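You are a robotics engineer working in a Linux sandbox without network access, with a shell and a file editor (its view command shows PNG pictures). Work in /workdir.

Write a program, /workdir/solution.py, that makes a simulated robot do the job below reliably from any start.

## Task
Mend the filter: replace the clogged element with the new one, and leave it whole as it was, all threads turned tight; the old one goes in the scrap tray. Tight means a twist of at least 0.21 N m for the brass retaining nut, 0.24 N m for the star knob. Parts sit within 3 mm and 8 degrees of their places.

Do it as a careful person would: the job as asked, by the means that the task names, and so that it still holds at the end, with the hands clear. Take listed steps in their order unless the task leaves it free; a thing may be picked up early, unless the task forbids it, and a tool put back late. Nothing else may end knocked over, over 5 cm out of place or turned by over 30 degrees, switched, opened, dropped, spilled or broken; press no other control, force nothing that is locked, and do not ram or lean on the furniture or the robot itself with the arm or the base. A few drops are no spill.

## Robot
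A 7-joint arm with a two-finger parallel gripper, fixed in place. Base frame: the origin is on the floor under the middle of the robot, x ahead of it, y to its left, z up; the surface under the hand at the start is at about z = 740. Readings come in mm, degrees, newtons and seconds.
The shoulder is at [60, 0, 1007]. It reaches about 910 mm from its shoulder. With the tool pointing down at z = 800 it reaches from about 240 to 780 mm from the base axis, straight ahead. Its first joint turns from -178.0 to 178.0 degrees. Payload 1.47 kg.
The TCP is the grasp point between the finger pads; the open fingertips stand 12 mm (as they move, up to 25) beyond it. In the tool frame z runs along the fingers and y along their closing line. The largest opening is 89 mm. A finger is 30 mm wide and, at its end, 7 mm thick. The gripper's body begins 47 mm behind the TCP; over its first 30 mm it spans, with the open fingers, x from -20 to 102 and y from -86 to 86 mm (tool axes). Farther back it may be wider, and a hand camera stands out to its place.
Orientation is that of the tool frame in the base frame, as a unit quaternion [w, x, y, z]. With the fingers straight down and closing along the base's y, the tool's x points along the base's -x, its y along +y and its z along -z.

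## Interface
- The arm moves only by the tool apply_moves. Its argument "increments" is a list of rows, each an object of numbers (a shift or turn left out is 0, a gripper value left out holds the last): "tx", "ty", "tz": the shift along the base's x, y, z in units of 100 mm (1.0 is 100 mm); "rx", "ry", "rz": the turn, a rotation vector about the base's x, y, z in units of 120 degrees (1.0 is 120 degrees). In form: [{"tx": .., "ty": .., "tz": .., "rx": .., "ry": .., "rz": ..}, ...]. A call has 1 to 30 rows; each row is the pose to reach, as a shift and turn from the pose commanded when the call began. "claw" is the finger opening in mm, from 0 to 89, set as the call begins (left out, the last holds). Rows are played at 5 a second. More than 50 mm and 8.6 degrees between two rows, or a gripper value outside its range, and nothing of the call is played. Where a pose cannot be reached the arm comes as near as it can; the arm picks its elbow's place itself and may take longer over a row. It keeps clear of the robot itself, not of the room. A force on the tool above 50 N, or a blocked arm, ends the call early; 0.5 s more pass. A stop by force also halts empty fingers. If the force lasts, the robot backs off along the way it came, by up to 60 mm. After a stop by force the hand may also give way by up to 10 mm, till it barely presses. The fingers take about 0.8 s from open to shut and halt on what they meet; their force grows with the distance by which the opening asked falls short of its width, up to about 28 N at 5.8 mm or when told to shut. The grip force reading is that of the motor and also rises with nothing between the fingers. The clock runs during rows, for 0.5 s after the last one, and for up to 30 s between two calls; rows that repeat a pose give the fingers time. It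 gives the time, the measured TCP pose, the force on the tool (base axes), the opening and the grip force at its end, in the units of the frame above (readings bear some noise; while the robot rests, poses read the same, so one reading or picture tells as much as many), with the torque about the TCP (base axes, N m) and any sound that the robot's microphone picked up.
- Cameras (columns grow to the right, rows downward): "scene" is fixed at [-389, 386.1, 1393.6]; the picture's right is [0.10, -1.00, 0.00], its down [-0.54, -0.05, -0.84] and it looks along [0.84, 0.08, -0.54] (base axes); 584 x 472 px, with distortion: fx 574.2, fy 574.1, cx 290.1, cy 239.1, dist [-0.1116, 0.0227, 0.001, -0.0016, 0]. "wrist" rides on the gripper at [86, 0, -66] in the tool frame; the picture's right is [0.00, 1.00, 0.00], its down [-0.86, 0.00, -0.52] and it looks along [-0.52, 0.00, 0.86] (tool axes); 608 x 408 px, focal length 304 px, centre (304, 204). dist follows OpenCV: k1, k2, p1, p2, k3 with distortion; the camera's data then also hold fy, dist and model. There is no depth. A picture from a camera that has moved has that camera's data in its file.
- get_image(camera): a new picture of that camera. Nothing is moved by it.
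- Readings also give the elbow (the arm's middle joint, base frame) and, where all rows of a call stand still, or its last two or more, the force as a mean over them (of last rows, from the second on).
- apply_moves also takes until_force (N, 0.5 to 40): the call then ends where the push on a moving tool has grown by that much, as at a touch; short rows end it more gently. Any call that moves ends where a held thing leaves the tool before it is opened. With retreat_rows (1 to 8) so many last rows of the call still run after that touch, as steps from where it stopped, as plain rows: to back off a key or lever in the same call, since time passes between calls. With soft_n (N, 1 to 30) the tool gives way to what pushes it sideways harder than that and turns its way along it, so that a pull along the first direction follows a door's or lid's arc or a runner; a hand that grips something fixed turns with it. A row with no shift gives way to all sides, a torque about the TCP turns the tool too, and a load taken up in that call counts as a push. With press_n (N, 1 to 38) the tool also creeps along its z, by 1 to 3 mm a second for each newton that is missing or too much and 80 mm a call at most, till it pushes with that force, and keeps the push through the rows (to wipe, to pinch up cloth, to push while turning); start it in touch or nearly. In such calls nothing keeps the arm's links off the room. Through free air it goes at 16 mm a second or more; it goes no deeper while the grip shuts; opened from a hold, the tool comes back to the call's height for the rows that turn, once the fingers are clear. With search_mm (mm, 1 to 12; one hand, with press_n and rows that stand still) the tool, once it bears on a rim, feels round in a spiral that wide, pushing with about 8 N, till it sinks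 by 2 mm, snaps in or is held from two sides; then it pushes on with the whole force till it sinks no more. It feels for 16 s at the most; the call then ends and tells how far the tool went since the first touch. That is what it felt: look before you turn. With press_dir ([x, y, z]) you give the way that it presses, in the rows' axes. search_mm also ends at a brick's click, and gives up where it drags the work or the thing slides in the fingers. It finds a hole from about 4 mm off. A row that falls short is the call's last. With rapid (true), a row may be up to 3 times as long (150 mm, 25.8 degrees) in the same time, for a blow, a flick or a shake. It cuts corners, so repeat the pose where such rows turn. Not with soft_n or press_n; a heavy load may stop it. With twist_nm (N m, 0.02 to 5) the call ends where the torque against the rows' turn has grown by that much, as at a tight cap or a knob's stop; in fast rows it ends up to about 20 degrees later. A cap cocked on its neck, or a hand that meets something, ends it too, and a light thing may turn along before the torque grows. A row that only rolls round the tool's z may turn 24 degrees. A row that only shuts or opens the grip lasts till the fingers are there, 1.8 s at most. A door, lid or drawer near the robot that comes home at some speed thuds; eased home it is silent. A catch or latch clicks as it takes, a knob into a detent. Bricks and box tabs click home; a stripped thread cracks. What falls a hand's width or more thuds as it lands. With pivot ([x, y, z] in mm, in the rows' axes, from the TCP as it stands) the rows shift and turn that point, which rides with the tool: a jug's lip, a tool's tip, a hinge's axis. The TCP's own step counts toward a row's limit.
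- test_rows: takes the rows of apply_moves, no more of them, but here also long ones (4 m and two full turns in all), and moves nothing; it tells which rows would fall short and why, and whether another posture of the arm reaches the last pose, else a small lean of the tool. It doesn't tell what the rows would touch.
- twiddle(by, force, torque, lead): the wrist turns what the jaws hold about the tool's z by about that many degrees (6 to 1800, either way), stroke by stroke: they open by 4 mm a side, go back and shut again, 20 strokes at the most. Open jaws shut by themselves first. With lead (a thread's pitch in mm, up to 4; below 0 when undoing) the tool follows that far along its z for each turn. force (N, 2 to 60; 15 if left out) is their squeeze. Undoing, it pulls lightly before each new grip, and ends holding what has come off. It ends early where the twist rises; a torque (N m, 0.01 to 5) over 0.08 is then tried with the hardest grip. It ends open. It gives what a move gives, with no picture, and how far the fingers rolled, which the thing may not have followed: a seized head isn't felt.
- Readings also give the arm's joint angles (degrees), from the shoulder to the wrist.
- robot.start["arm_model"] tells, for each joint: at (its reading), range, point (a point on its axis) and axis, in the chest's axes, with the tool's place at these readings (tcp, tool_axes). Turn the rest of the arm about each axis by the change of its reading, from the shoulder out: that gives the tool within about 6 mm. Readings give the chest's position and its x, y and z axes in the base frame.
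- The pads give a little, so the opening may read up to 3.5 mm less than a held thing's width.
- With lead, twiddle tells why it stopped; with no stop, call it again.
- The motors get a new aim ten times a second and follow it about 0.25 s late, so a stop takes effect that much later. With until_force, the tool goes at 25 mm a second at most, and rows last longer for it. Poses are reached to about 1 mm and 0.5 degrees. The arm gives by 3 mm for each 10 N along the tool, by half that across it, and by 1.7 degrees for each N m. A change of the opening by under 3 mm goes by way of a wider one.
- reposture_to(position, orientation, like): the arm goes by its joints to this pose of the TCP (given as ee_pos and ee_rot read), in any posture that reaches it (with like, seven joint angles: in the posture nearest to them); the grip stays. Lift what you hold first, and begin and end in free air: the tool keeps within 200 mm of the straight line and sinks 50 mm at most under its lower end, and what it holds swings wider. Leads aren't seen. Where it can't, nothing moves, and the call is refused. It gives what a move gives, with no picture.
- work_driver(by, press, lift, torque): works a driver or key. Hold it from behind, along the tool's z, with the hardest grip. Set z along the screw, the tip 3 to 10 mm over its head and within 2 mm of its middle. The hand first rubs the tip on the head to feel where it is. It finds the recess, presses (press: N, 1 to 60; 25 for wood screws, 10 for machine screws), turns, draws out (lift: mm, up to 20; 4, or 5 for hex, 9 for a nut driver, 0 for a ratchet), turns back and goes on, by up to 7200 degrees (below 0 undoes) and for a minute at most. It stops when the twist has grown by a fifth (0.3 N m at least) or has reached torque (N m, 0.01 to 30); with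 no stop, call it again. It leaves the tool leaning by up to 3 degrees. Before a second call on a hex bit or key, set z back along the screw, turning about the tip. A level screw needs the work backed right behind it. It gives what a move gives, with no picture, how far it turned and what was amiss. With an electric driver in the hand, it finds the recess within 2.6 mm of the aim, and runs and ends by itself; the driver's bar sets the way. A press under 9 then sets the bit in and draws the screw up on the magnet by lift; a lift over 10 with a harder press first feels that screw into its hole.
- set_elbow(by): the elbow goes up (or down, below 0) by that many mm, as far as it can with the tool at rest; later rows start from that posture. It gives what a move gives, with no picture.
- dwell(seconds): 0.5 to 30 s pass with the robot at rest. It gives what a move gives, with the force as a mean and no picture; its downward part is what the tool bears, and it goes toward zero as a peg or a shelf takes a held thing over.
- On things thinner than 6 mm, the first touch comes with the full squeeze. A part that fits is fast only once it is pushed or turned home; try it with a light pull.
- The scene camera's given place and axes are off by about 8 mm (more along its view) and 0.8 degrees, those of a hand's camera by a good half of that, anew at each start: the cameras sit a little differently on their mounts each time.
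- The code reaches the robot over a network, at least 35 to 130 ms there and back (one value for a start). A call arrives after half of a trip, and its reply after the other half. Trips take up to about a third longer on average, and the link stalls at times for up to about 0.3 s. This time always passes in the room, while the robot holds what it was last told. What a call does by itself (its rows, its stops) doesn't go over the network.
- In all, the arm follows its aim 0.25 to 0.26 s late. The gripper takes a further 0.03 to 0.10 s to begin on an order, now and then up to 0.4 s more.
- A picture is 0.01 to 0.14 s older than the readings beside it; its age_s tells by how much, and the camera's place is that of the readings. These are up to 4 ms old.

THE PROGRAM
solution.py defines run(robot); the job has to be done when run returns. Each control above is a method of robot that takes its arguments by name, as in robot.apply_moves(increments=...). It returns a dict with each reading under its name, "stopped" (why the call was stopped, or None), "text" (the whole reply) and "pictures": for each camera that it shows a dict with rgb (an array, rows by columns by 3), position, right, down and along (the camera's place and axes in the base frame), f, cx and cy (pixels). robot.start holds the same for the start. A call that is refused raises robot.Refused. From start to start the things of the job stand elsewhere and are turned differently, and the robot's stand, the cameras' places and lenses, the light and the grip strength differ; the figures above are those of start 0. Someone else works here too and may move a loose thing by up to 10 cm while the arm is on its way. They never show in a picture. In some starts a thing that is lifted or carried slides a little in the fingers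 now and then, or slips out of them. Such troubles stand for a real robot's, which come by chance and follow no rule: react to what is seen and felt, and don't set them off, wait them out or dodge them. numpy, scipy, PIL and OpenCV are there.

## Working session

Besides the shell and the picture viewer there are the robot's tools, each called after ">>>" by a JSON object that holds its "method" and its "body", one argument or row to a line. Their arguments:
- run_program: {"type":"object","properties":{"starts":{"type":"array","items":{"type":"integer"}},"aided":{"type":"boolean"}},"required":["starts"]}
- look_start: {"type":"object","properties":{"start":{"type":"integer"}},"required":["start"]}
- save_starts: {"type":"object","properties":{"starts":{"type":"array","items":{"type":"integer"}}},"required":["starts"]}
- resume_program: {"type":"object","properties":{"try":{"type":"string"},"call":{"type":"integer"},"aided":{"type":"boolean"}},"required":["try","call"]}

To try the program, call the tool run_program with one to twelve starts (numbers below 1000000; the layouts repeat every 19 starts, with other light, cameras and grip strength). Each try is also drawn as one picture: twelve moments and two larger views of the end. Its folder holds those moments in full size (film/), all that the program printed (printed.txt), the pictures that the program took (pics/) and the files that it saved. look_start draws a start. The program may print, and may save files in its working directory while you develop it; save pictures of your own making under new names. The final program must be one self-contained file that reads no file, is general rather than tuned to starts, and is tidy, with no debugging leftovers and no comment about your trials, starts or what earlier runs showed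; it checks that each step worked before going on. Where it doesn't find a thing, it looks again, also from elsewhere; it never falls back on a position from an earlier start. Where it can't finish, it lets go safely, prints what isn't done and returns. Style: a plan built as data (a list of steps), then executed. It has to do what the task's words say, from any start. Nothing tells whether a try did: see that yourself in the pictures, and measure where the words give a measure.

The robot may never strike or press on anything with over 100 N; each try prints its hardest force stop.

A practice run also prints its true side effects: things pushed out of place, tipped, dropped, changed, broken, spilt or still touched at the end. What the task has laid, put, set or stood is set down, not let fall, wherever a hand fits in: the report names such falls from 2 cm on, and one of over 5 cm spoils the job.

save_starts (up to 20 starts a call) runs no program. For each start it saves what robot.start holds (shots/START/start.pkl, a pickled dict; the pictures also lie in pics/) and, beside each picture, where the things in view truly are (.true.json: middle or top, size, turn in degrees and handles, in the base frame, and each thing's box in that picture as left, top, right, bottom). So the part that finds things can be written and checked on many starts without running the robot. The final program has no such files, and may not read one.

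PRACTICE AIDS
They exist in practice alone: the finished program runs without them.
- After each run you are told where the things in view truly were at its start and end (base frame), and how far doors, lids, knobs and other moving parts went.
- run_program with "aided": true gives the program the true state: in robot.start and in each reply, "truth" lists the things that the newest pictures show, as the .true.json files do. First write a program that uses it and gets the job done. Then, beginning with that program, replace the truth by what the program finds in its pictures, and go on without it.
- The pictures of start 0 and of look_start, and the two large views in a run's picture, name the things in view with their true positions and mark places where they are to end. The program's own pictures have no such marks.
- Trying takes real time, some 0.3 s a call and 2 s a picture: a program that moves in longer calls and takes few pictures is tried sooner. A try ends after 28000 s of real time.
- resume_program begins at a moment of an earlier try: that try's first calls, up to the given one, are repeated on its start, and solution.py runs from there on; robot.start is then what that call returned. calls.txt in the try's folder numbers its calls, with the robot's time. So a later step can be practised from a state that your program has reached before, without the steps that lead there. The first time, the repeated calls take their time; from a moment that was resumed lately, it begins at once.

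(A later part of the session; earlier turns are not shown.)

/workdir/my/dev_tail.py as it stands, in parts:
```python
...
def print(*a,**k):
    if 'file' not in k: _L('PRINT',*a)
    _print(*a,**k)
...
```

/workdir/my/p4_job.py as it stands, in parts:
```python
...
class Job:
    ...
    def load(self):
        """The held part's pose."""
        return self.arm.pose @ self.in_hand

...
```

```bash
cd /workdir; cat my/p1_motion.py
```

```text
"""Change the element of the coolant filter.

The steps are listed in PLAN at the end of this file. Things are located by fitting models of them
to the hand camera's pictures; seats and threads are found by touch and by the wrist's torque.
All lengths are in mm and all angles in degrees, in the robot's base frame unless said otherwise.
"""
from contextlib import suppress
from copy import copy
from dataclasses import dataclass
from itertools import chain, islice, product

import cv2
import numpy as np
from scipy.spatial.transform import Rotation

# ---------------------------------------------------------------------------------------------
# Geometry
# ---------------------------------------------------------------------------------------------

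UP = np.array([0.0, 0.0, 1.0])
TOOL_DOWN = np.diag([-1.0, 1.0, -1.0])
SHOULDER = np.array([60.0, 0.0, 1007.0])


class Trouble(Exception):
    """A step could not be done."""


class OutOfReach(Trouble):
    """The arm fell short of a pose."""


def unit(v):
    return v / np.maximum(np.linalg.norm(v, axis=-1, keepdims=True), 1e-9)


def turn(vector):
    """The rotation matrix of a rotation vector."""
    return Rotation.from_rotvec(np.array(vector, float), degrees=True).as_matrix()


def turn_vector(matrix):
    return Rotation.from_matrix(matrix).as_rotvec(degrees=True)


def swing(a, b):
    """The shortest rotation, as a vector, that takes direction a to direction b."""
    cross = np.cross(a, b)
    return unit(cross) * np.degrees(np.arctan2(np.linalg.norm(cross), a @ b))


def angle_between(a, b):
    return np.degrees(np.arccos(np.clip(a @ b, -1, 1)))


def turned(a, b):
    """The angle between two poses."""
    return np.linalg.norm(turn_vector(a.R @ b.R.T))


def heading(v):
    return np.degrees(np.arctan2(v[1], v[0]))


def direction(angle):
    return np.array([np.cos(np.radians(angle)), np.sin(np.radians(angle)), 0.0])


def wrap(angle):
    return (angle + 180) % 360 - 180


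def at_height(p, z):
    return np.array([p[0], p[1], z], float)


def level_distance(a, b):
    return np.hypot(a[0] - b[0], a[1] - b[1])


@dataclass
class Pose:
    """A position and a rotation matrix; many poses at once have shapes (n, 1, 3) and (n, 3, 3)."""
    p: np.ndarray
    R: np.ndarray

    @staticmethod
    def of(vector):
        """From six numbers, or rows of six: a shift and a rotation vector."""
        vector = np.asarray(vector, float)
        return Pose(vector[:3] if vector.ndim == 1 else vector[:, None, :3], turn(vector[..., 3:]))

    def __getitem__(self, i):
        return Pose(self.p[i, 0] if np.isscalar(i) else self.p[i], self.R[i])

    def __matmul__(self, other):
        return Pose(self.to_world(np.array(other.p, ndmin=self.R.ndim - 1)), self.R @ other.R)

    def inverse(self):
        return Pose(-self.p @ self.R, self.R.swapaxes(-1, -2))

    def to_world(self, points):
        return points @ self.R.swapaxes(-1, -2) + self.p

    def to_local(self, points):
        return (points - self.p) @ self.R

    def shifted(self, by):
        return Pose(self.p + by, self.R)

    def at_height(self, z):
        return Pose(at_height(self.p, z), self.R)

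    def backed(self, by):
        return self.shifted(-by * self.axis)

    @property
    def axis(self):
        return self.R[..., 2]


def tool_pose(p, facing, pitch=0.0):
    """The tool with its camera side towards the heading `facing`; `pitch` raises that side."""
    return Pose(np.array(p, float), turn(UP * (facing + 180)) @ TOOL_DOWN @ turn([0, pitch, 0]))


def outward(p):
    """The heading from the shoulder to p. A tool facing this way has its wrist at mid-range."""
    return heading(p - SHOULDER)


def attitude(pose, wrist=0.0):
    """A tool's orientation as (facing, lean about x, lean about y), with the facing unwrapped
    to the value that puts the last joint nearest to `wrist`."""
    lean = swing(-UP, pose.axis)
    middle = outward(pose.p) - wrist
    facing = middle + wrap(heading(turn(-lean) @ pose.R[:, 0]) - middle)
    return np.array([facing, lean[0], lean[1]])


def wrist_angle(pose):
    return outward(pose.p) - attitude(pose)[0]


def wrist_centre(pose):
    flange = pose.p - 247 * pose.axis
    away = flange - SHOULDER - 150 * UP
    return flange - 76 * unit(away - (away @ pose.axis) * pose.axis)


def stretch(pose):
    return np.linalg.norm(wrist_centre(pose) - SHOULDER)


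def forearm(pose):
    """From the wrist to the elbow, with the elbow up."""
    span, inward = stretch(pose), unit(SHOULDER - wrist_centre(pose))
    along = np.clip((351 ** 2 - 298 ** 2 + span ** 2) / (2 * span), -350, 350)
    return along * inward + np.sqrt(351 ** 2 - along ** 2) * unit(UP - inward[2] * inward)


def wrist_room(pose):
    """How far the wrist's joints stay from their ends, and from where the wrist would flip over."""
    ahead = -unit(forearm(pose))
    hinge = unit(np.cross(ahead, pose.axis))
    roll = angle_between(hinge, direction(outward(wrist_centre(pose)) + 90))
    return min(110 - roll, angle_between(ahead, pose.axis) - 14, 160 - angle_between(hinge, -pose.R[:, 1]))


def within_reach(pose):
    return 250 < stretch(pose) < 628 and abs(wrist_angle(pose)) < 125 and wrist_room(pose) > 8


def fingertip(gap):
    """How far the fingertips stand beyond the TCP."""
    return 25 - 13 * (gap / 89) ** 2.2


def fingertips(gap):
    """The two ends of the fingertips' edge, midway between the fingers."""
    return np.array([(x, 0, fingertip(gap)) for x in (-15, 15)])


def finger_hulls(gap):
    tip = fingertip(gap) + 1
    return [np.array([(x, side * (gap / 2 + y), z) for x in (-15.5, 15.5)
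                      for y, z in ((-0.5, tip), (8, tip), (-0.5, tip - 60), (26, tip - 60))]) for side in (-1, 1)]


def hand_spheres(gaps):
    """Spheres (x, y, z, radius) in the tool's frame that stand for the hand at these openings."""
    spheres = [(x, side * (gap / 2 + y), fingertip(gap) - back, radius) for gap in gaps for side in (-1, 1)
               for x in (-15, 0, 15) for y, back, radius in ((0, 0, 0), (7, 0, 0), (0, 12, 0), (7, 12, 1), (7, 26, 5))]
    spheres += [(x, side * (gap / 2 + 3.5), fingertip(gap) - 3.5, 3.5) for gap in gaps for side in (-1, 1)
                for x in (-11.5, -4, 4, 11.5)]
    spheres += [(0, side * (max(gaps) * share + y), z, 16) for side in (-1, 1)
                for share, y, z in ((0.5, 12, -25), (0.3, 44, -52))]
    spheres += [(x, y, -62, 15) for x in (-15, 15) for y in (-28, 0, 28)]
    spheres += [(-44, 0, -76, 21), (-44, 0, -106, 21), (55, 0, -75, 16), (88, 0, -64, 20)]
    return np.array(spheres + [(0, 0, z, 47) for z in (-100, -140, -180, -240)], float)


def forearm_spheres(pose):
    """Spheres in the base frame along the forearm."""
    return np.insert(wrist_centre(pose) + np.outer((0, 0.15, 0.3, 0.5), forearm(pose)), 3, 62, axis=1)


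# ---------------------------------------------------------------------------------------------
# The arm
# ---------------------------------------------------------------------------------------------

class Arm:
    """Moves to absolute poses. Rows count from the commanded pose, so that is kept in `aim`."""

    def __init__(self, robot):
        self.robot = robot
        self.state = robot.start
        self.reset_aim()

    @property
    def pose(self):
        w, x, y, z = self.state["ee_rot"]
        return Pose(np.array(self.state["ee_pos"], float), Rotation.from_quat([x, y, z, w]).as_matrix())

    @property
    def gap(self):
        return self.state["finger_gap"]

    @property
    def force(self):
        return np.array(self.state.get("mean force", self.state["ft_force"]), float)

    @property
    def twist(self):
        return self.state["wrist_torque"][2]

    @property
    def fell_short(self):
        return "out of reach" in self.state["text"]

    @property
    def wound_up(self):
        """Whether the first and third joints, which can turn against each other, have drifted apart."""
        return abs(self.state["joint angles"][2]) > 50

    @property
    def joint_room(self):
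        """How near the nearest joint is to the end of its range."""
        ends = np.array(self.robot.start["arm_model"]["range"])
        return abs(ends.T - self.state["joint angles"]).min()

    def rows(self, poses):
        return [self.row(q.p - self.aim.p, turn_vector(q.R @ self.aim.R.T)) for q in poses]

    @staticmethod
    def row(shift, rotation):
        values = np.concatenate([np.asarray(shift) / 100, np.asarray(rotation) / 120])
        return dict(zip(("tx", "ty", "tz", "rx", "ry", "rz"), map(float, values)))

    def path(self, goals, step):
        """Poses, one a row, along straight legs through the goals; each leg eases in and out."""
        p, a = self.aim.p, attitude(self.aim, self.state["joint angles"][6])
        poses = []
        for goal in goals:
            b = attitude(goal)
            angle = np.hypot(b[0] - a[0], np.linalg.norm(b[1:] - a[1:]))
            size = max(np.linalg.norm(goal.p - p) / step, angle / 7.5)
            n = int(np.ceil(size)) + (2 if size > 1 and step > 10 else 0)
            i = np.arange(n) + 0.5
            pace = np.minimum(1, np.minimum(i, n - i) / 2) if step > 10 else np.ones(n)
            for s in np.cumsum(pace) / max(pace.sum(), 1e-9):
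                facing, *lean = a + s * (b - a)
                poses.append(Pose(p + s * (goal.p - p), turn([*lean, 0]) @ tool_pose(p, facing).R))
            p, a = goal.p, b
        return poses

    def move(self, *goals, step=40.0, settle=0, **options):
        """Go through the goals. Returns why the move was stopped, or None."""
        poses = self.path(goals, step)
        poses += [poses[-1] if poses else self.aim] * max(settle, 0 if poses else 1)
        while poses:
            n = 1
            while n < min(30, len(poses)) and turned(poses[n], self.aim) < 165:
                n += 1
            batch, poses = poses[:n], poses[n:]
            self.state = self.robot.apply_moves(increments=self.rows(batch), **options)
            if self.state["stopped"]:
                self.recover_aim([self.aim] + batch)
                return self.state["stopped"]
            if self.fell_short:
                self.reset_aim()
                return None
            self.aim = batch[-1]
        if "press_n" in options:
            self.reset_aim()
        elif settle >= 2:
            self.correct_aim()
        return None

    def reset_aim(self):
        self.aim, self.aim_samples = self.pose, 1

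    def recover_aim(self, poses):
        """After a stop the aim lies on the rows' line if the reply says so, else at the tool."""
        here = self.pose
        if "row's line" not in self.state["stopped"]:
            self.reset_aim()
            return
        marks = []
        for a, b in zip(poses, poses[1:]):
            leg = b.p - a.p
            s = np.clip((here.p - a.p) @ leg / max(leg @ leg, 1e-9), 0, 1)
            marks.append(Pose(a.p + s * leg, turn(s * turn_vector(b.R @ a.R.T)) @ a.R))
        self.aim = min(marks, key=lambda q: np.linalg.norm(q.p - here.p) + turned(q, here))

    def correct_aim(self):
        """At rest in free air the tool scatters about the commanded pose: average that in."""
        here = self.pose
        if np.linalg.norm(self.force[:2]) > 2.5:
            return
        self.aim_samples = min(self.aim_samples + 1, 6)
        gain = 1.0 if np.linalg.norm(here.p - self.aim.p) > 5 else 1 / self.aim_samples
        self.aim = Pose(self.aim.p + gain * (here.p - self.aim.p),
                        turn(gain * turn_vector(here.R @ self.aim.R.T)) @ self.aim.R)

    def grip(self, opening):
        self.state = self.robot.apply_moves(increments=[self.row([0] * 3, [0] * 3)], claw=float(opening))
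        return self.gap

    def roll(self, angle, rise=0.0, pace=22.0, **options):
        """Turn about the tool's own axis, anticlockwise from above, by `pace` degrees a row."""
        n = int(np.ceil(abs(angle) / pace))
        vector = -self.aim.axis * angle
        self.state = self.robot.apply_moves(
            increments=[self.row(UP * rise * s, vector * s) for s in np.arange(1, n + 1) / n], **options)
        if self.state["stopped"] or self.fell_short or "press_n" in options:
            self.reset_aim()
        else:
            self.aim = Pose(self.aim.p + UP * rise, turn(vector) @ self.aim.R)
        return self.state["stopped"]

    def straighten(self, pose):
        """Go by the joints to a pose in free air, in the posture with the elbow on top."""
        x, y, z, w = Rotation.from_matrix(pose.R).as_quat()
        like = [outward(pose.p), 0, 0, 95, 0, 85, wrist_angle(pose)]
        self.state = self.robot.reposture_to(position=pose.p.tolist(), orientation=[w, x, y, z],
                                             like=[float(angle) for angle in like])
        self.reset_aim()
```

```bash
cd /workdir; cat my/p2_vision.py; cat my/dev_tail.py my/build.sh my/rlib.py my/ed.py my/x_tip.py my/lg.sh my/st.sh
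```

```text
# ---------------------------------------------------------------------------------------------
# Pictures, and fitting solids to them
# ---------------------------------------------------------------------------------------------

def ramp(x, zero, one):
    return np.clip((x - zero) / (one - zero), 0, 1)


def camera_pose(picture):
    axes = np.array([picture["right"], picture["down"], picture["along"]], float).T
    return Pose(np.array(picture["position"], float), Rotation.from_matrix(axes).as_matrix())


def lookup(image, pixels):
    """Interpolated values of an image at an array of pixels."""
    flat = np.clip(pixels, -10, 5000).astype(np.float32).reshape(-1, pixels.shape[-2], 2)
    values = cv2.remap(image, flat, None, cv2.INTER_LINEAR)
    return values.reshape(pixels.shape[:-1] + image.shape[2:])


class View:
    """A picture with its camera's pose. Colours are judged against the wood that it shows."""

    def __init__(self, picture, camera, tool=None):
        self.camera, self.tool = camera, tool
        self.focal = np.array([picture["f"], picture.get("fy", picture["f"])])
        self.centre = np.array([picture["cx"], picture["cy"]])
        self.distortion = picture.get("dist", (0, 0))[:2]
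        r, g, b = cv2.split(np.log(cv2.GaussianBlur(picture["rgb"].astype(np.float32), (0, 0), 0.7) + 10))
        light, warm, green = (r + g + b) / 3, r - b, g - r
        wood = (light > np.median(light) - 0.2) & (abs(warm - 0.48) < 0.25) & (abs(green + 0.17) < 0.13)
        if wood.mean() < 0.01:
            wood = light >= np.median(light)
        light, warm, green = (x - np.median(x[wood]) for x in (light, warm, green))
        self.tone = np.dstack([light, 1.5 * warm, 1.5 * green])
        cool = ramp(warm, -0.12, -0.24)
        neutral = cool * ramp(green, 0.33, 0.24)
        glare = ramp(light, 0.12, 0.25) * ramp(warm + 2 * green, 0.05, 0.18)
        self.colours = {
            "wood": ramp(abs(warm), 0.28, 0.16) * ramp(abs(green), 0.2, 0.12),
            "grey": neutral * ramp(light, 0.15, -0.15),
            "paper": neutral * ramp(light, -0.45, -0.2),
            "cool": cool,
            "teal": ramp(green + 0.38 * warm, 0.035, 0.09) * ramp(green, 0.08, 0.16),
            "yellow": np.maximum(ramp(warm, 0.15, 0.32) * ramp(green, -0.4, -0.28), glare),
            "red": ramp(green, -0.3, -0.45),
            "dark": ramp(light, -0.5, -0.9) * ramp(warm, 0.5, 0.35) * ramp(abs(green + 0.12), 0.45, 0.34),
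        }
        self.colours["black"] = self.colour(["grey", "dark"])
        self.clear = np.zeros_like(light)
        self.clear[3:-3, 3:-3] = 1

    def pixels(self, points):
        """Project points given in the camera's frame."""
        flat = points[..., :2] / np.maximum(points[..., 2:], 1)
        k1, k2 = self.distortion
        if k1:
            r2 = np.minimum((flat ** 2).sum(-1, keepdims=True), 1)
            flat = flat * (1 + k1 * r2 + k2 * r2 ** 2)
        return flat * self.focal + self.centre

    def without(self, bodies):
        """This view, less what is hidden by the convex bodies with these corners."""
        view = copy(self)
        view.clear = self.clear.copy()
        for points in bodies:
            corners = self.pixels(self.camera.to_local(points)).round().astype(np.int32)
            cv2.fillConvexPoly(view.clear, cv2.convexHull(corners), 0)
        return view

    def colour(self, names):
        return np.max([self.colours[name] for name in set(names)], axis=0)

    def share(self, names, points):
        """For each row of points: the share that is in sight and has one of these colours."""
        return lookup(self.colour(names) * self.clear, self.pixels(self.camera.to_local(points))).mean(-1)

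    def contrast(self, own, pixels, across):
        """How strong an edge of a thing with the colour map `own` is at the pixels."""
        a, b = pixels - across, pixels + across
        step = np.linalg.norm(lookup(self.tone, a) - lookup(self.tone, b), axis=-1)
        return step * np.maximum(lookup(own, a), lookup(own, b))

    def trace(self, names, loop):
        """The share of a closed line that runs on an edge, however faint, of a thing with these colours."""
        own, pixels = self.colour(names), self.pixels(self.camera.to_local(loop))
        along = unit(np.roll(pixels, -1, 0) - np.roll(pixels, 1, 0))
        across = along[:, ::-1] * [1, -1]
        on = np.max([self.contrast(own, pixels + d * across, across) for d in np.arange(-1.5, 1.6, 0.5)], axis=0)
        return ramp(on / (self.contrast(own, pixels, along) + 0.02), 1, 3).mean()


def circle(radius, n=40, lobes=0.0):
    angle = np.arange(n) * 2 * np.pi / n
    return (radius - lobes * (1 + np.cos(5 * angle)) / 2)[:, None] * np.c_[np.cos(angle), np.sin(angle)]


def rectangle(length, width, n=12):
    corners = np.array([[1, -1], [1, 1], [-1, 1], [-1, -1], [1, -1]]) * [length / 2, width / 2]
    return np.concatenate([np.linspace(a, b, n, endpoint=False) for a, b in zip(corners, corners[1:])])


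def samples(outline, profile):
    """Points on the faces (with area vectors and colours) and on the edges (with their direction and
    the normals left and right) of a body. `profile` lists, from foot to top, the scale of the
    outline, its height and the colour of the band that starts there."""
    levels, bands = [], []
    for (s0, z0, colour), (s1, z1, _) in zip(profile, profile[1:]):
        n = max(1, round(abs(z1 - z0) / 12))
        levels += list(np.linspace((s0, z0), (s1, z1), n, endpoint=False))
        bands += [colour] * n
    grid = np.array([np.c_[outline * s, np.full(len(outline), z)] for s, z in levels + [profile[-1][:2]]])
    around = np.roll(grid, -1, 1) - grid
    middles = grid + around / 2
    areas = np.cross((around[1:] + around[:-1]) / 2, np.diff(middles, axis=0))
    edges = [(middles[1:-1], around[1:-1], areas[:-1], areas[1:]),
             ((grid[1:] + grid[:-1]) / 2, np.diff(grid, axis=0), np.roll(areas, 1, 1), areas)]
    edges = np.concatenate([np.stack(e, -2).reshape(-1, 4, 3) for e in edges])
    edges = edges[np.linalg.norm(unit(edges[:, 2]) - unit(edges[:, 3]), axis=1) > 0.01]
    faces = (middles[1:] + middles[:-1]) / 2
    return faces.reshape(-1, 3), areas.reshape(-1, 3), np.repeat(bands, len(outline)), edges


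class Solid:
    """A nearly convex body, perhaps on a narrower round `hub` (radius, length).

    `rings` are further visible circles: radius, height, and the way that they face (1 up, -1 down,
    0 outward). Only those edges count that have one of its colours, or else the `backdrop`, on one side.
    """

    def __init__(self, outline, profile, rings=(), hub=None, backdrop=None):
        _, self.shoulder, colour = profile[0]
        self.girth = np.linalg.norm(outline, axis=1).mean()
        pieces = [samples(outline, profile)]
        if hub:
            pieces.append(samples(circle(hub[0], 20), [(0.5, 0, colour), (1, 0, colour), (1, hub[1], None)]))
        self.faces, self.areas, self.colours, edges = map(np.concatenate, zip(*pieces))
        self.border = [backdrop] if backdrop else self.colours
        for radius, z, way in rings:
            n = int(np.clip(2 * radius, 16, 40))
            ring = np.c_[circle(radius, n), np.full(n, z)]
            along = np.cross(UP, ring) * 2 * np.pi / n
            normal = np.tile(way * UP, (n, 1)) if way else ring * [1, 1, 0]
            edges = np.concatenate([edges, np.stack([ring, along, normal, 0 * ring], 1)])
        self.points, self.along, self.left, self.right = edges.swapaxes(0, 1)

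    def exposed(self, points, eye):
        """For eyes of shape (..., 1, 3): which of the points are not on the hub behind the body."""
        exposed = np.ones(eye.shape[:-2] + (len(points),), bool)
        hub = points[:, 2] < self.shoulder
        rays = eye - points[hub]
        crossing = points[hub] + rays * (self.shoulder - points[hub, 2:]) / np.maximum(rays[..., 2:], 1e-6)
        exposed[..., hub] = np.linalg.norm(crossing[..., :2], axis=-1) > self.girth
        return exposed

    def contour(self, view, relative):
        """For poses in the camera's frame: the visible edges' numbers, pixels, normals and lengths."""
        eye = relative.inverse().p.reshape(relative.R.shape[:-2] + (1, 3))
        left, right = (eye[..., 0, :] @ n.T > (self.points * n).sum(1) for n in (self.left, self.right))
        seen = (left != right) & self.exposed(self.points, eye)
        which = np.argsort(~seen, axis=-1, kind="stable")[..., :seen.sum(-1).max()]
        pixels = view.pixels(relative.to_world(self.points[which]))
        along = view.pixels(relative.to_world(self.points[which] + 0.1 * self.along[which])) - pixels
        lengths = 10 * np.linalg.norm(along, axis=-1) * np.take_along_axis(seen, which, -1)
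        return which, pixels, unit(along[..., ::-1] * [1, -1]), lengths

    def match(self, view, poses, slack):
        """For many poses: how well the picture shows this body there (0 to 1), give or take
        `slack`. A body that is mostly out of sight matches badly."""
        relative = view.camera.inverse() @ poses
        _, pixels, normals, lengths = self.contour(view, relative)
        width = np.maximum(1.2, (1 + slack) * view.focal[0] / np.linalg.norm(relative.p, axis=-1, keepdims=True))
        contrast = view.contrast(view.colour(self.border), pixels, normals * width)
        lengths = lengths * lookup(view.clear, pixels)
        edge = (lengths * np.tanh(contrast / 0.45)).sum(1) / (lengths.sum(1) + 5)
        pixels = view.pixels(relative.to_world(self.faces))
        eye = relative.inverse().p
        areas = np.maximum(eye[:, 0] @ self.areas.T - (self.faces * self.areas).sum(1), 0)
        areas *= self.exposed(self.faces, eye)
        open_areas = areas * lookup(view.clear, pixels)
        fill = 1.0
        for colour in set(self.colours):
            band = open_areas * (self.colours == colour)
            right = (band * lookup(view.colours[colour], pixels)).sum(1) / (band.sum(1) + 1e-6)
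            fill *= (0.05 + 0.95 * right) ** (band.sum(1) / (open_areas.sum(1) + 1e-6))
        return edge * fill * ramp(open_areas.sum(1) / (areas.sum(1) + 1e-6), 0, 0.5)

    def sharpness(self, view, pose):
        """The share of the contour at this pose that lies on a crisp edge running the same way."""
        _, pixels, normals, lengths = self.contour(view, view.camera.inverse() @ pose)
        if len(pixels) == 0:
            return 0.0
        own, offsets = view.colour(self.border), np.arange(-3, 3.1, 0.5)
        across = view.contrast(own, pixels[:, None] + offsets[:, None] * normals[:, None], normals[:, None])
        along = view.contrast(own, pixels, normals[:, ::-1] * [1, -1])
        on, beside = across[:, abs(offsets) < 0.6].max(1), across[:, abs(offsets) > 1.4].mean(1)
        lengths = lengths * lookup(view.clear, pixels)
        return lengths @ (ramp(on / (beside + 0.03), 1, 2) * ramp(on / (along + 0.02), 1, 3)) / (lengths.sum() + 5)


def best_of(finds):
    """The (score, pose) pair with the highest score."""
    return max(finds, key=lambda find: find[0], default=(0, None))


def climb(score, seeds, spread, rounds=5, keep=10, brood=25):
    """Random search for the best row of numbers, starting from the best seeds. `score` takes rows
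    and a coarseness that falls from 1 as the search narrows. Returns that row and its score."""
    random = np.random.default_rng(0)
    rows = np.array(seeds, float)
    for i in range(rounds + 1):
        coarseness = 0.65 ** i
        values = np.concatenate([score(rows[k:k + 400], coarseness) for k in range(0, len(rows), 400)])
        best = rows[np.argsort(-values)[:keep]]
        young = np.repeat(best, brood, 0)
        rows = np.concatenate([best, young + random.normal(size=young.shape) * spread * coarseness])
    return best[0], values.max()


def fit_edges(solids, views, relative, spread, reaches=(4, 3, 2)):
    """Lay the solids' contours on the pictures' edges. `relative(x, view)` gives the solids' pose in
    a camera's frame; x is expected within `spread` of zero. Returns x and the share that fits."""
    x, spread = np.zeros(len(spread)), np.array(spread, float)
    for reach in reaches:
        offsets = np.arange(-reach, reach + 0.01, 0.2)
        marks = []
        for view in views:
            for solid in solids:
                which, pixels, normals, lengths = solid.contour(view, relative(x, view))
                if len(which) == 0:
                    continue
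                lines = pixels[:, None] + offsets[:, None] * normals[:, None]
                contrast = view.contrast(view.colour(solid.border), lines, normals[:, None])
                peak = (contrast * (1 - 0.3 * (offsets / reach) ** 2)).argmax(1)
                weight = np.minimum(lengths / 4, 1) * lookup(view.clear, lines).min(1)
                trust = ramp(contrast.max(1), 0.04, 0.3) * (abs(offsets[peak]) < reach - 0.1)
                marks.append((view, solid.points[which], lines[np.arange(len(peak)), peak], normals, weight, trust))

        def misses(y):
            return np.concatenate([((view.pixels(relative(y, view).to_world(points)) - edge) * normals).sum(1)
                                   for view, points, edge, normals, _, _ in marks])

        weight, trust = (np.concatenate([mark[i] for mark in marks]) for i in (4, 5))
        for _ in range(4):
            miss = misses(x)
            slopes = np.array([misses(x + 0.01 * step) - miss for step in np.diag(spread)]).T / 0.01
            w = weight * trust / (1 + (miss / (0.3 * reach)) ** 2)
            x -= spread * np.linalg.solve(slopes.T * w @ slopes + np.eye(len(x)), slopes.T * w @ miss + x / spread)
    return x, (weight * (trust > 0.1) * (abs(misses(x)) < 1.2)).sum() / (weight.sum() + 1e-6)


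# ======================= development harness (not part of the final file) =======================
import pickle as _pk, time as _tm, sys as _sys
_N={'knob':'star knob','cover':'filter cover','nut':'brass retaining nut','old':'clogged element','new':'element','filter':'filter head'}
_S=dict(n=0,calls=0,truth={},log=open('log.txt','w'),job=None,pic=None)
def _L(*a):
    j=_S['job']; print(f"[{_S['calls']} t{j.arm.state['t']:.0f}]" if j else '',*a,file=_S['log'],flush=True)
class _Rob:
    def __init__(s,r): s.r=r; s.start=r.start; s.Refused=r.Refused
    def __getattr__(s,n):
        f=getattr(s.r,n)
        def g(**k):
            r=f(**k); _S['calls']+=1
            if n=='get_image':
                _S['pic']=list(r['pictures'].values())[0]; _S['truth']={t['name']:t for t in r.get('truth',[]) if 'centre' in t}
            else:
                o={a:b for a,b in k.items() if a!='increments'}
                if r.get('stopped') or 'short' in r['text'] or 'reach' in r['text'] or 'press_n' in k or 'sound' in r['text'] or n!='apply_moves':
                    _L('  CALL',n,o if n=='apply_moves' else '',r['ee_pos'],'F',r['ft_force'],'T',r['wrist_torque'][2],'gap',r['finger_gap'],'|',r['stopped'],'|',' '.join(l for l in r['text'].split('\n') if not l.split(':')[0] in('t','ee_pos','ee_rot','ft_force','wrist_torque','finger_gap','grip_force','joint angles','elbow','chest position','chest axes','truth','mean force'))[:400])
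                _S.setdefault('trace',[]).append((r['t'],o,r['ee_pos'],r['ee_rot'],r['ft_force'],r['wrist_torque'],r['finger_gap'],r['grip_force'],r['joint angles'],r['stopped']))
            return r
        return g
def _key(job,th):
    for k,p in job.parts.items():
        if p is th: return k
    return 'tray' if th.name=='scrap tray' else 'filter'
def _err(job,th,pose):
    t=_S['truth'].get(_N.get(_key(job,th),'scrap tray'))
    if pose is None or t is None: return 'no truth' if pose is not None else None
    return f"err {(pose.to_world(th.middle)-t['centre']).round(1)} tilt {angle_between(pose.axis,UP):.1f}/{t['tilt']}"
def _wrap(cls,name,after=None,before=None):
    f=getattr(cls,name)
    def g(s,*a,**k):
        if before: before(s,*a,**k)
        r=f(s,*a,**k)
        if after: after(s,r,*a,**k)
        return r
    setattr(cls,name,g)
def _look(j,v):
    _S['n']+=1; who='/'.join(_sys._getframe(i).f_code.co_name for i in (4,3)).replace('g/',''); d=dict(_S['pic']); T=lambda q:None if q is None else (q.p,q.R)
    d.update(p=v.tool.p,R=v.tool.R,gap=j.arm.gap,truth=_S['truth'],mount=T(j.mount),bench=T(j.bench and j.bench.frame),parts={k:T(p.pose) for k,p in j.parts.items()},tray=T(j.bench and j.bench.tray.pose),filter=T(j.bench and j.bench.filter.pose),
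      leaflet=T(j.bench.leaflet[0].pose) if j.bench and j.bench.leaflet else None,held=j.held and _key(j,j.held),in_hand=T(j.in_hand),who=who,call=_S['calls'])
    _pk.dump(d,open(f"v{_S['n']:03d}.pkl",'wb'))
_wrap(Job,'picture',_look)
def _judge(th,r,p,v): _S.setdefault('sc',[]).append((round(float(r[0]),2),round(angle_between(r[1].axis,UP))))
_wrap(Thing,'judge',_judge)
def _rec(b,r,th,v,*a):
    j=_S['job']; k=_key(j,th); sc=_S.pop('sc',[None])[-1]
    if k=='filter':
        t=_S['truth'].get('filter head'); _S['fil']=f"(filter {sc and sc[0]} at {b.frame.to_local(th.pose.p)[:2].round(1)} e{t and round(level_distance(t['centre'],th.pose.p),1)})"
        if _sys._getframe(2).f_code.co_name=='recognise' and r: return
    _L(f"v{_S['n']} recognise",k,r,sc,*([] if k=='filter' else [_err(j,th,th.pose),th.pose is not None and b.frame.to_local(th.pose.p).round(1)]),_S.pop('fil',''))
_wrap(Bench,'recognise',_rec)
_wrap(Bench,'best_guess',lambda b,r,th,vs,*a:_L(f"v{_S['n']} guess{len(vs)}",_key(_S['job'],th),round(r[0],2),_S.pop('sc',None),_err(_S['job'],th,r[1]),r[1] and b.frame.to_local(r[1].to_world(th.middle)).round()))
_climb=climb
def climb(*a,**k):
    r=_climb(*a,**k); _S['climb']=r[1]; return r
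_fh=find_housing
def find_housing(*a):
    r=_fh(*a); _L('housing',r[0] and (r[0].p.round(1),round(heading(r[0].R[:,0]),1)),round(r[1],2)); return r
_wrap(Job,'inspect',lambda j,r:_L(f"v{_S['n']} inspect",_key(j,j.held),round(_S['climb'],2),'was',_S['was'],'now',j.in_hand.p.round(1),round(lean(j.in_hand),1),_err(j,j.held,j.arm.pose@j.in_hand),'gap',j.arm.gap),lambda j:_S.update(was=(j.in_hand.p.round(1),round(float(lean(j.in_hand)),1))))
_wrap(Job,'calibrate',lambda j,r,f:_L('calibrated',j.bench.frame.p.round(2),round(heading(j.bench.frame.R[:,0]),2),j.mount.p.round(2),_S['truth'].get('filter cover',{}).get('centre')))
_wrap(Job,'plan_grasp',lambda j,r,p,*s:_L('grasp',_key(j,p),*([None] if r[0] is None else [r[0].p.round(1),'wrist',round(wrist_angle(r[0])),'lean',round(lean(r[0].inverse()@p.pose)),'play',round(r[1]-p.width)])))
_wrap(Job,'plan_rest',lambda j,r,s,g:_L('rest',j.bench.frame.to_local(r[0]).round(),round(wrap(outward(r[0])-r[1])),r[2]))
_wrap(Job,'stroke',lambda j,r,p,a,**k:_L('stroke',_key(j,p),a,k,r,'h',round(j.bench.height_of(p.pose.p),1),'F',j.arm.force,'T',j.arm.twist,'gap',j.arm.gap))
_wrap(Arm,'roll',lambda a,r,x,*_,**k:abs(x)<5 and _L('  tw',a.twist))
_wrap(Job,'unwind',lambda j,r:_L('UNWOUND',_S['q'],'->',j.arm.state['joint angles'],'held',j.held and j.held.name),lambda j:_S.update(q=j.arm.state['joint angles']))
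_wrap(Job,'plan_drag',lambda j,r,p:_L('SHOVE',_key(j,p),'tilt',round(p.tilt),'at',j.bench.frame.to_local(p.centre).round(),'tips',j.bench.frame.to_local(r[0].backed(-25).p).round(),'by',(r[1]@j.bench.frame.R).round(),'lean',round(angle_between(r[0].axis,-UP))))
_mv=Job.move
def _move(j,*g,**k):
    f=_sys._getframe(1)
    if f.f_code.co_name=='go':
        d=f.f_locals['drawback'](list(g))
        if d>0: _L('DRAWBACK',round(d,1),[q.p.round() for q in g])
    return _mv(j,*g,**k)
Job.move=_move
_co=carry_out
def carry_out(job,step):
    _L('==== STEP',step.aim); _S['job']=job
    r=_co(job,step); _pk.dump(_S.get('trace'),open('trace.pkl','wb')); return r
_print=print
def print(*a,**k):
    if 'file' not in k: _L('PRINT',*a)
    _print(*a,**k)
_run=run
def run(robot):
    np.set_printoptions(legacy='1.25',suppress=True)
    _run(_Rob(robot)); print('t',_S['job'].arm.state['t'],'calls',_S['calls'],'pics',_S['n'])
#!/bin/bash
cd /workdir; cat my/p1_motion.py my/p2_vision.py my/p3_world.py my/p4_job.py > solution.py
[ "$1" = final ] || cat my/dev_tail.py $1 >> solution.py
python3 -m py_compile solution.py && wc -l solution.py
import pickle,json,time,sys,glob,re
for f in ('p1_motion','p2_vision','p3_world','p4_job'): exec(open(f"{__import__('os').environ.get('SRC','/workdir/my')}/{f}.py").read())
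_t=open('/workdir/my/tlib.py').read(); exec(_t[_t.index('np.set_print'):])
NAMES={'knob':'star knob','cover':'filter cover','nut':'brass retaining nut','old':'clogged element','new':'element','tray':'scrap tray','filter':'filter head'}
def restore(f,past=False):
    d=pickle.load(open(f,'rb')); j=Job.__new__(Job); U=lambda q:None if q is None else Pose(q[0].copy(),q[1].copy())
    j.parts=make_parts(); j.mount=U(d['mount']); j.bench=Bench(U(d['bench']),list(j.parts.values()))
    for k,p in j.parts.items(): p.pose=U(d['parts'][k])
    j.bench.tray.pose=U(d['tray'])
    if d['leaflet']: j.bench.leaflet=[Block(U(d['leaflet']),(430,330),200,bears=False)]
    j.held=d['held'] and j.parts[d['held']]; j.in_hand=U(d['in_hand']); T=Pose(d['p'],d['R'])
    v=View(d,T@j.mount,T)
    v=v.without([T.to_world(q) for q in finger_hulls(d['gap'])])
    if d.get('filter'): j.bench.filter.pose=U(d['filter'])
    if j.held and past: v=v.without([j.held.corners(T@j.in_hand)])
    j.look=lambda:v; j.things=dict(j.parts,tray=j.bench.tray,filter=j.bench.filter)
    return j,v,d
def events(run,kind):
    for line in open(f'{run}/log.txt'):
        m=re.search(r' v(\d+) '+kind+r' (\w+)',line)
        if m: yield f'{run}/v{int(m[1]):03d}.pkl',m[2]
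def label(im,t):
    cv2.putText(im,t,(4,16),0,.5,(0,0,255),1,cv2.LINE_AA); return im
def sub(f,a,b):
    f='/workdir/my/'+{1:'p1_motion',2:'p2_vision',3:'p3_world',4:'p4_job',5:'dev_tail'}[f]+'.py'
    s=open(f).read(); assert s.count(a)==1,(f,s.count(a),a); open(f,'w').write(s.replace(a,b))
def between(f,a,b,new):
    f='/workdir/my/'+{1:'p1_motion',2:'p2_vision',3:'p3_world',4:'p4_job',5:'dev_tail'}[f]+'.py'
    s=open(f).read(); assert s.count(a)==1,(f,s.count(a),a); i=s.index(a); k=s.index(b,i+1) if b else len(s); open(f,'w').write(s[:i]+new+s[k:])

# ---- practice only: let parts go over the rod on purpose
_R=np.random.default_rng(); _DONE=set()
def _tr(j,p): j.robot.get_image(camera='wrist'); t=_S['truth'].get(_N[_key(j,p)]); return t and (j.bench.frame.to_local(np.array(t['centre'])).round(),t['tilt'])
def _letgo(j,what):
    p=j.held; foot=j.bench.height_of(j.load.p); j.arm.grip(p.width+6); j.arm.move(settle=2); j.arm.grip(0); _L('LETGO',what,p.name,'foot',round(foot),'gap',j.arm.gap,_tr(j,p))
_mv2=Job.move
def _move2(j,*g,**k):
    f=_sys._getframe(1); who=f.f_code.co_name; p=j.held
    if who=='go': return _mv(j,*g,**k)
    if p and g and (who,p.name) not in _DONE:
        a=j.arm.aim
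        off=direction(_R.uniform(0,360))*_R.uniform(0,1)**1.5*35
        if who=='take' and level_distance(a.p,j.bench.rod(0))<10 and g[0].p[2]>a.p[2]:
            _DONE.add((who,p.name))
            if _R.uniform()<.6: _mv(j,*g,**k); _mv(j,g[0].shifted(off+UP*4),step=10); _letgo(j,f'{who} off {np.linalg.norm(off):.0f}'); _mv(j,settle=1)
        elif who=='lower_onto_rod':
            _DONE.add((who,p.name))
            if _R.uniform()<.7: _mv(j,a.shifted(off),step=10); _letgo(j,f'{who} off {np.linalg.norm(off):.0f}'); _mv(j,settle=1)
    return _mv(j,*g,**k)
Job.move=_move2
#!/bin/bash
# compact view of a log: lg.sh run [from-pattern]
awk -v pat="${2:-STEP}" '$0~pat{p=1} p' /workdir/runs/$1/log.txt | grep -v "CALL.*until_force': 5}.*row's line" | sed "s/array//; s/  */ /g; s/stopped in row \([0-9]*\): the force on the tool changed.*/TOUCH r\1/; s/stopped in row \([0-9]*\): the torque grew.*/TWIST r\1/; s/joints allow a turn about the tool's z of: [^]]*]//; s/CALL apply_moves//; s/; the commanded pose.*//" | awk '/ tw /{printf "%s ",$4; next} {print}' | cut -c1-${3:-230}
#!/bin/bash
# st.sh run n [lines]: the n-th stress step, compact
awk -v n=$2 '/STEP/{ if($0~/stress/)k++ } k==n' /workdir/runs/$1/log.txt | grep -v "recognise filter True" | sed "s/array//; s/  */ /g; s/stopped in row \([0-9]*\): the force on the tool changed.*/TOUCH r\1/; s/joints allow.*//; s/CALL apply_moves//; s/recognise/rec/; s/'until_force'/uf/; s/(filter.*//; s/was ((\(.*\)) now/\1 ->/; s/ t[0-9]*\]/]/" | cut -c1-${4:-200} | head -${3:-40}
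```

```bash
cd /workdir; cat my/tlib.py | head -60; cat my/t46.py; ls runs | tail -12; python3 - <<'E'
import pickle,numpy as np
for r,v in (('3006',25),('3012',30),('3011',112),('3009',34)):
    d=pickle.load(open(f'/workdir/runs/040_start{r}/v{v:03d}.pkl','rb'))
    print(r,d['who'],d['truth'].get('filter cover'),d['filter'][0],d['truth'].get('filter head',{}).get('centre'))
E
```

```text
import pickle,glob,sys,time,json
for f in ('p1_motion','p2_vision'): exec(open(f'/workdir/my/{f}.py').read())
np.set_printoptions(precision=2,suppress=True,linewidth=170)
def draw(im,view,solid,pose,sc,col=(0,255,0)):
    which,px,n,l=solid.contour(view,view.camera.inverse()@pose)
    for p,m in zip(px,n):
        t=m[::-1]*[1,-1]*1.0
        cv2.line(im,tuple((((p-t)+.5)*sc*16-8).astype(int)),tuple((((p+t)+.5)*sc*16-8).astype(int)),col,1,cv2.LINE_AA,4)
    return px
def crop(rgb,view,items,size=400,gamma=.7):
    px=np.concatenate([s.contour(view,view.camera.inverse()@p)[1] for s,p in items]); px=np.clip(px,0,[607,407]); c=(px.min(0)+px.max(0))/2; w=(px.max(0)-px.min(0)).max()/2+14
    sc=size/2/w
    im=cv2.resize((255*(rgb[:,:,::-1]/255.)**gamma).astype(np.uint8),None,fx=sc,fy=sc,interpolation=cv2.INTER_CUBIC)
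    for (s,p),col in zip(items,[(0,255,0),(0,0,255),(255,0,255),(255,255,0)]*3): draw(im,view,s,p,sc,col)
    return cv2.getRectSubPix(im,(size,size),tuple(map(float,(c*sc).round()+.5)))
def sheet(L,cols,name='my/v.png'):
    L=list(L)
    while len(L)%cols: L.append(np.zeros_like(L[0]))
    cv2.imwrite(name,np.vstack([np.hstack(L[i:i+cols]) for i in range(0,len(L),cols)]))
exec(open('my/rlib.py').read())
class A: gap=50
j,v,d=restore('runs/040_start3004/v023.pkl'); j.arm=A(); p=j.parts['knob']; B=j.bench.obstacles(p)
for f in heading(p.pose.R[:,0])+np.arange(18,360,36):
    out=[]
    for pitch in (-40,-20,0,20,40,60):
        best=None
        for aside in (0,8,-8):
            t=j.pinching(p,p.pose,f,pitch,aside); way=[t,t.backed(30),t.backed(60)]; c=j.clearances(way,[p.width,p.width+8],p,False).min(0)
            if best is None or c.min()>best[0]: best=(c.min(),c.argmin(),all(map(within_reach,way)),stretch(way[2]),wrist_room(way[2]))
        out.append(f"{pitch}:{best[0]:.0f}@{best[1]}{'' if best[2] else f'X{best[3]:.0f}/{best[4]:.0f}'}")
    print(round(wrap(f-heading(j.bench.frame.R[:,0]))),round(wrist_angle(t)),*out)
038_start3013
039_start3007
039_start3012
040_start3004
040_start3006
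040_start3007
040_start3008
040_start3009
040_start3010
040_start3011
040_start3012
041_start3003
3006 views/look {'name': 'filter cover', 'centre': [447.0, 97.0, 857.0], 'size': [58.0, 58.0, 90.0], 'yaw': -95.0, 'tilt': 16, 'foot_top_z': [803.0, 910.0]} [439.45753149 100.57436386 757.32798408] [440.0, 100.0, 829.0]
3012 views/look {'name': 'filter cover', 'centre': [170.0, 523.0, 860.0], 'size': [58.0, 58.0, 90.0], 'yaw': -45.0, 'tilt': 7, 'foot_top_z': [811.0, 908.0]} [169.85552804 523.54891139 757.00663906] [170.0, 523.0, 829.0]
3011 views/look {'name': 'filter cover', 'centre': [273.0, 522.0, 898.0], 'size': [58.0, 58.0, 90.0], 'yaw': -82.0, 'tilt': 48, 'foot_top_z': [845.0, 951.0]} [275.68455519 487.42038698 757.59939696] [276.0, 488.0, 829.0]
3009 views/look {'name': 'filter cover', 'centre': [276.0, 559.0, 860.0], 'size': [58.0, 58.0, 90.0], 'yaw': -45.0, 'tilt': 6, 'foot_top_z': [812.0, 908.0]} [275.4482595  558.33602237 758.910922  ] [276.0, 559.0, 829.0]
```

```bash
cd /workdir; for r in runs/040_*; do echo == $r; grep -E "LETGO|PRINT" $r/log.txt | cut -c1-170 | uniq -f2 | head -14; done
```

```text
== runs/040_start3004
[104 t187] LETGO take off 4 star knob foot 157 gap 0.1 (array([-15., -73.,  11.]), 180)
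[105 t188] PRINT unscrew the star knob: the star knob slipped out of the fingers
[198 t434] PRINT unscrew the star knob: the fingers do not get round the star knob
[461 t1133] PRINT unscrew the star knob: the fingers have no clean hold of the star knob
[538 t1336] PRINT unscrew the star knob: the fingers do not get round the star knob
[698 t1761] PRINT unscrew the star knob: the fingers have no clean hold of the star knob
[771 t1948] PRINT unscrew the star knob: the fingers do not get round the star knob
[775 t1959] PRINT Not done: unscrew the star knob; lift the cover off; unscrew the retaining nut; put the clogged element in the scrap tray; put the new element on; put t
[775 t1959] PRINT t 1959.2 calls 775 pics 159
== runs/040_start3006
[119 t211] LETGO take off 21 cover foot 158 gap 0.3 (array([  3.,   7., 100.]), 16)
[120 t212] PRINT lift the cover off: the cover slipped out of the fingers
[148 t278] PRINT lift the cover off: the cover is nowhere to be seen
[368 t817] PRINT Not done: lift the cover off; unscrew the retaining nut; put the clogged element in the scrap tray; put the new element on; put the retaining nut on; tur
[368 t817] PRINT t 816.6 calls 368 pics 130
== runs/040_start3007
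[104 t180] LETGO take off 13 star knob foot 158 gap 0.2 (array([ -14., -440., -607.]), 180)
[105 t181] PRINT unscrew the star knob: the star knob slipped out of the fingers
[169 t361] PRINT unscrew the star knob: the star knob is nowhere to be seen
[690 t1936] PRINT Not done: unscrew the star knob; lift the cover off; unscrew the retaining nut; put the clogged element in the scrap tray; put the new element on; put t
[690 t1936] PRINT t 1936.4 calls 690 pics 283
== runs/040_start3008
[119 t206] LETGO take off 11 cover foot 159 gap 0.0 (array([ 7., -3., 99.]), 16)
[120 t207] PRINT lift the cover off: the cover slipped out of the fingers
[148 t273] PRINT lift the cover off: the cover is nowhere to be seen
[370 t811] PRINT Not done: lift the cover off; unscrew the retaining nut; put the clogged element in the scrap tray; put the new element on; put the retaining nut on; tur
[370 t811] PRINT t 811.2 calls 370 pics 130
== runs/040_start3009
[113 t192] LETGO take off 12 star knob foot 161 gap 0.1 (array([ -9., 163.,  10.]), 180)
[114 t193] PRINT unscrew the star knob: the star knob slipped out of the fingers
[162 t282] LETGO take off 1 cover foot 159 gap 0.0 (array([ -0.,   0., 101.]), 6)
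[163 t283] PRINT lift the cover off: the cover slipped out of the fingers
[186 t335] PRINT lift the cover off: the cover is nowhere to be seen
[280 t502] LETGO take off 22 retaining nut foot 157 gap 0.0 (array([-26., 144.,   7.]), 180)
[281 t502] PRINT unscrew the retaining nut: the retaining nut slipped out of the fingers
[371 t656] LETGO lower_onto_rod off 30 new element foot 156 gap 0.0 (array([105.,  65.,  18.]), 90)
[372 t657] PRINT put the new element on: the new element slipped out of the fingers
[499 t890] LETGO lower_onto_rod off 18 retaining nut foot 156 gap 0.1 None
[500 t890] PRINT put the retaining nut on: the retaining nut slipped out of the fingers
[523 t939] PRINT put the retaining nut on: the retaining nut is nowhere to be seen
[709 t1333] PRINT Not done: put the retaining nut on; turn the retaining nut tight; put the cover on; put the star knob on; turn the star knob tight; check the result wit
[709 t1333] PRINT t 1333.3 calls 709 pics 208
== runs/040_start3010
[104 t181] LETGO take off 2 star knob foot 158 gap 0.2 (array([ -0.,  -1., 140.]), 0)
[105 t181] PRINT unscrew the star knob: the star knob slipped out of the fingers
[153 t264] LETGO take off 21 cover foot 157 gap 0.0 (array([ -7.,   1., 100.]), 16)
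[154 t264] PRINT lift the cover off: the cover slipped out of the fingers
[177 t318] PRINT lift the cover off: the cover is nowhere to be seen
[351 t715] PRINT Not done: lift the cover off; unscrew the retaining nut; put the clogged element in the scrap tray; put the new element on; put the retaining nut on; tur
[351 t715] PRINT t 715.0 calls 351 pics 115
== runs/040_start3011
[104 t176] LETGO take off 13 star knob foot 156 gap 0.2 (array([-82., 226.,  -7.]), 180)
[105 t177] PRINT unscrew the star knob: the star knob slipped out of the fingers
[153 t268] LETGO take off 2 cover foot 158 gap 0.0 (array([-0., -1., 77.]), 0)
[154 t268] PRINT lift the cover off: the cover slipped out of the fingers
[250 t435] LETGO take off 15 retaining nut foot 159 gap 0.0 (array([ 77., 141.,   8.]), 180)
[251 t436] PRINT unscrew the retaining nut: the retaining nut slipped out of the fingers
[298 t526] LETGO take off 1 clogged element foot 158 gap 0.0 (array([-1., -0., 66.]), 0)
[299 t527] PRINT put the clogged element in the scrap tray: the clogged element slipped out of the fingers
[368 t641] LETGO lower_onto_rod off 0 new element foot 156 gap 0.0 (array([-0.,  0., 66.]), 0)
[369 t642] PRINT put the new element on: the new element slipped out of the fingers
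[394 t684] LETGO take off 2 new element foot 158 gap 0.1 (array([ 1., -0., 66.]), 0)
[395 t685] PRINT put the new element on: the new element slipped out of the fingers
[552 t952] PRINT The retaining nut is turned tight, to 0.40 N m.
[572 t979] LETGO lower_onto_rod off 27 cover foot 156 gap 0.1 (array([-26.,  22., 140.]), 48)
== runs/040_start3012
[98 t165] LETGO take off 3 star knob foot 159 gap 0.0 (array([110.,  24.,  12.]), 180)
[99 t166] PRINT unscrew the star knob: the star knob slipped out of the fingers
[146 t262] LETGO take off 5 cover foot 157 gap 0.0 (array([  0.,   0., 103.]), 7)
[147 t263] PRINT lift the cover off: the cover slipped out of the fingers
[172 t318] PRINT lift the cover off: the cover is nowhere to be seen
[368 t820] PRINT Not done: lift the cover off; unscrew the retaining nut; put the clogged element in the scrap tray; put the new element on; put the retaining nut on; tur
[368 t820] PRINT t 820.0 calls 368 pics 127
```

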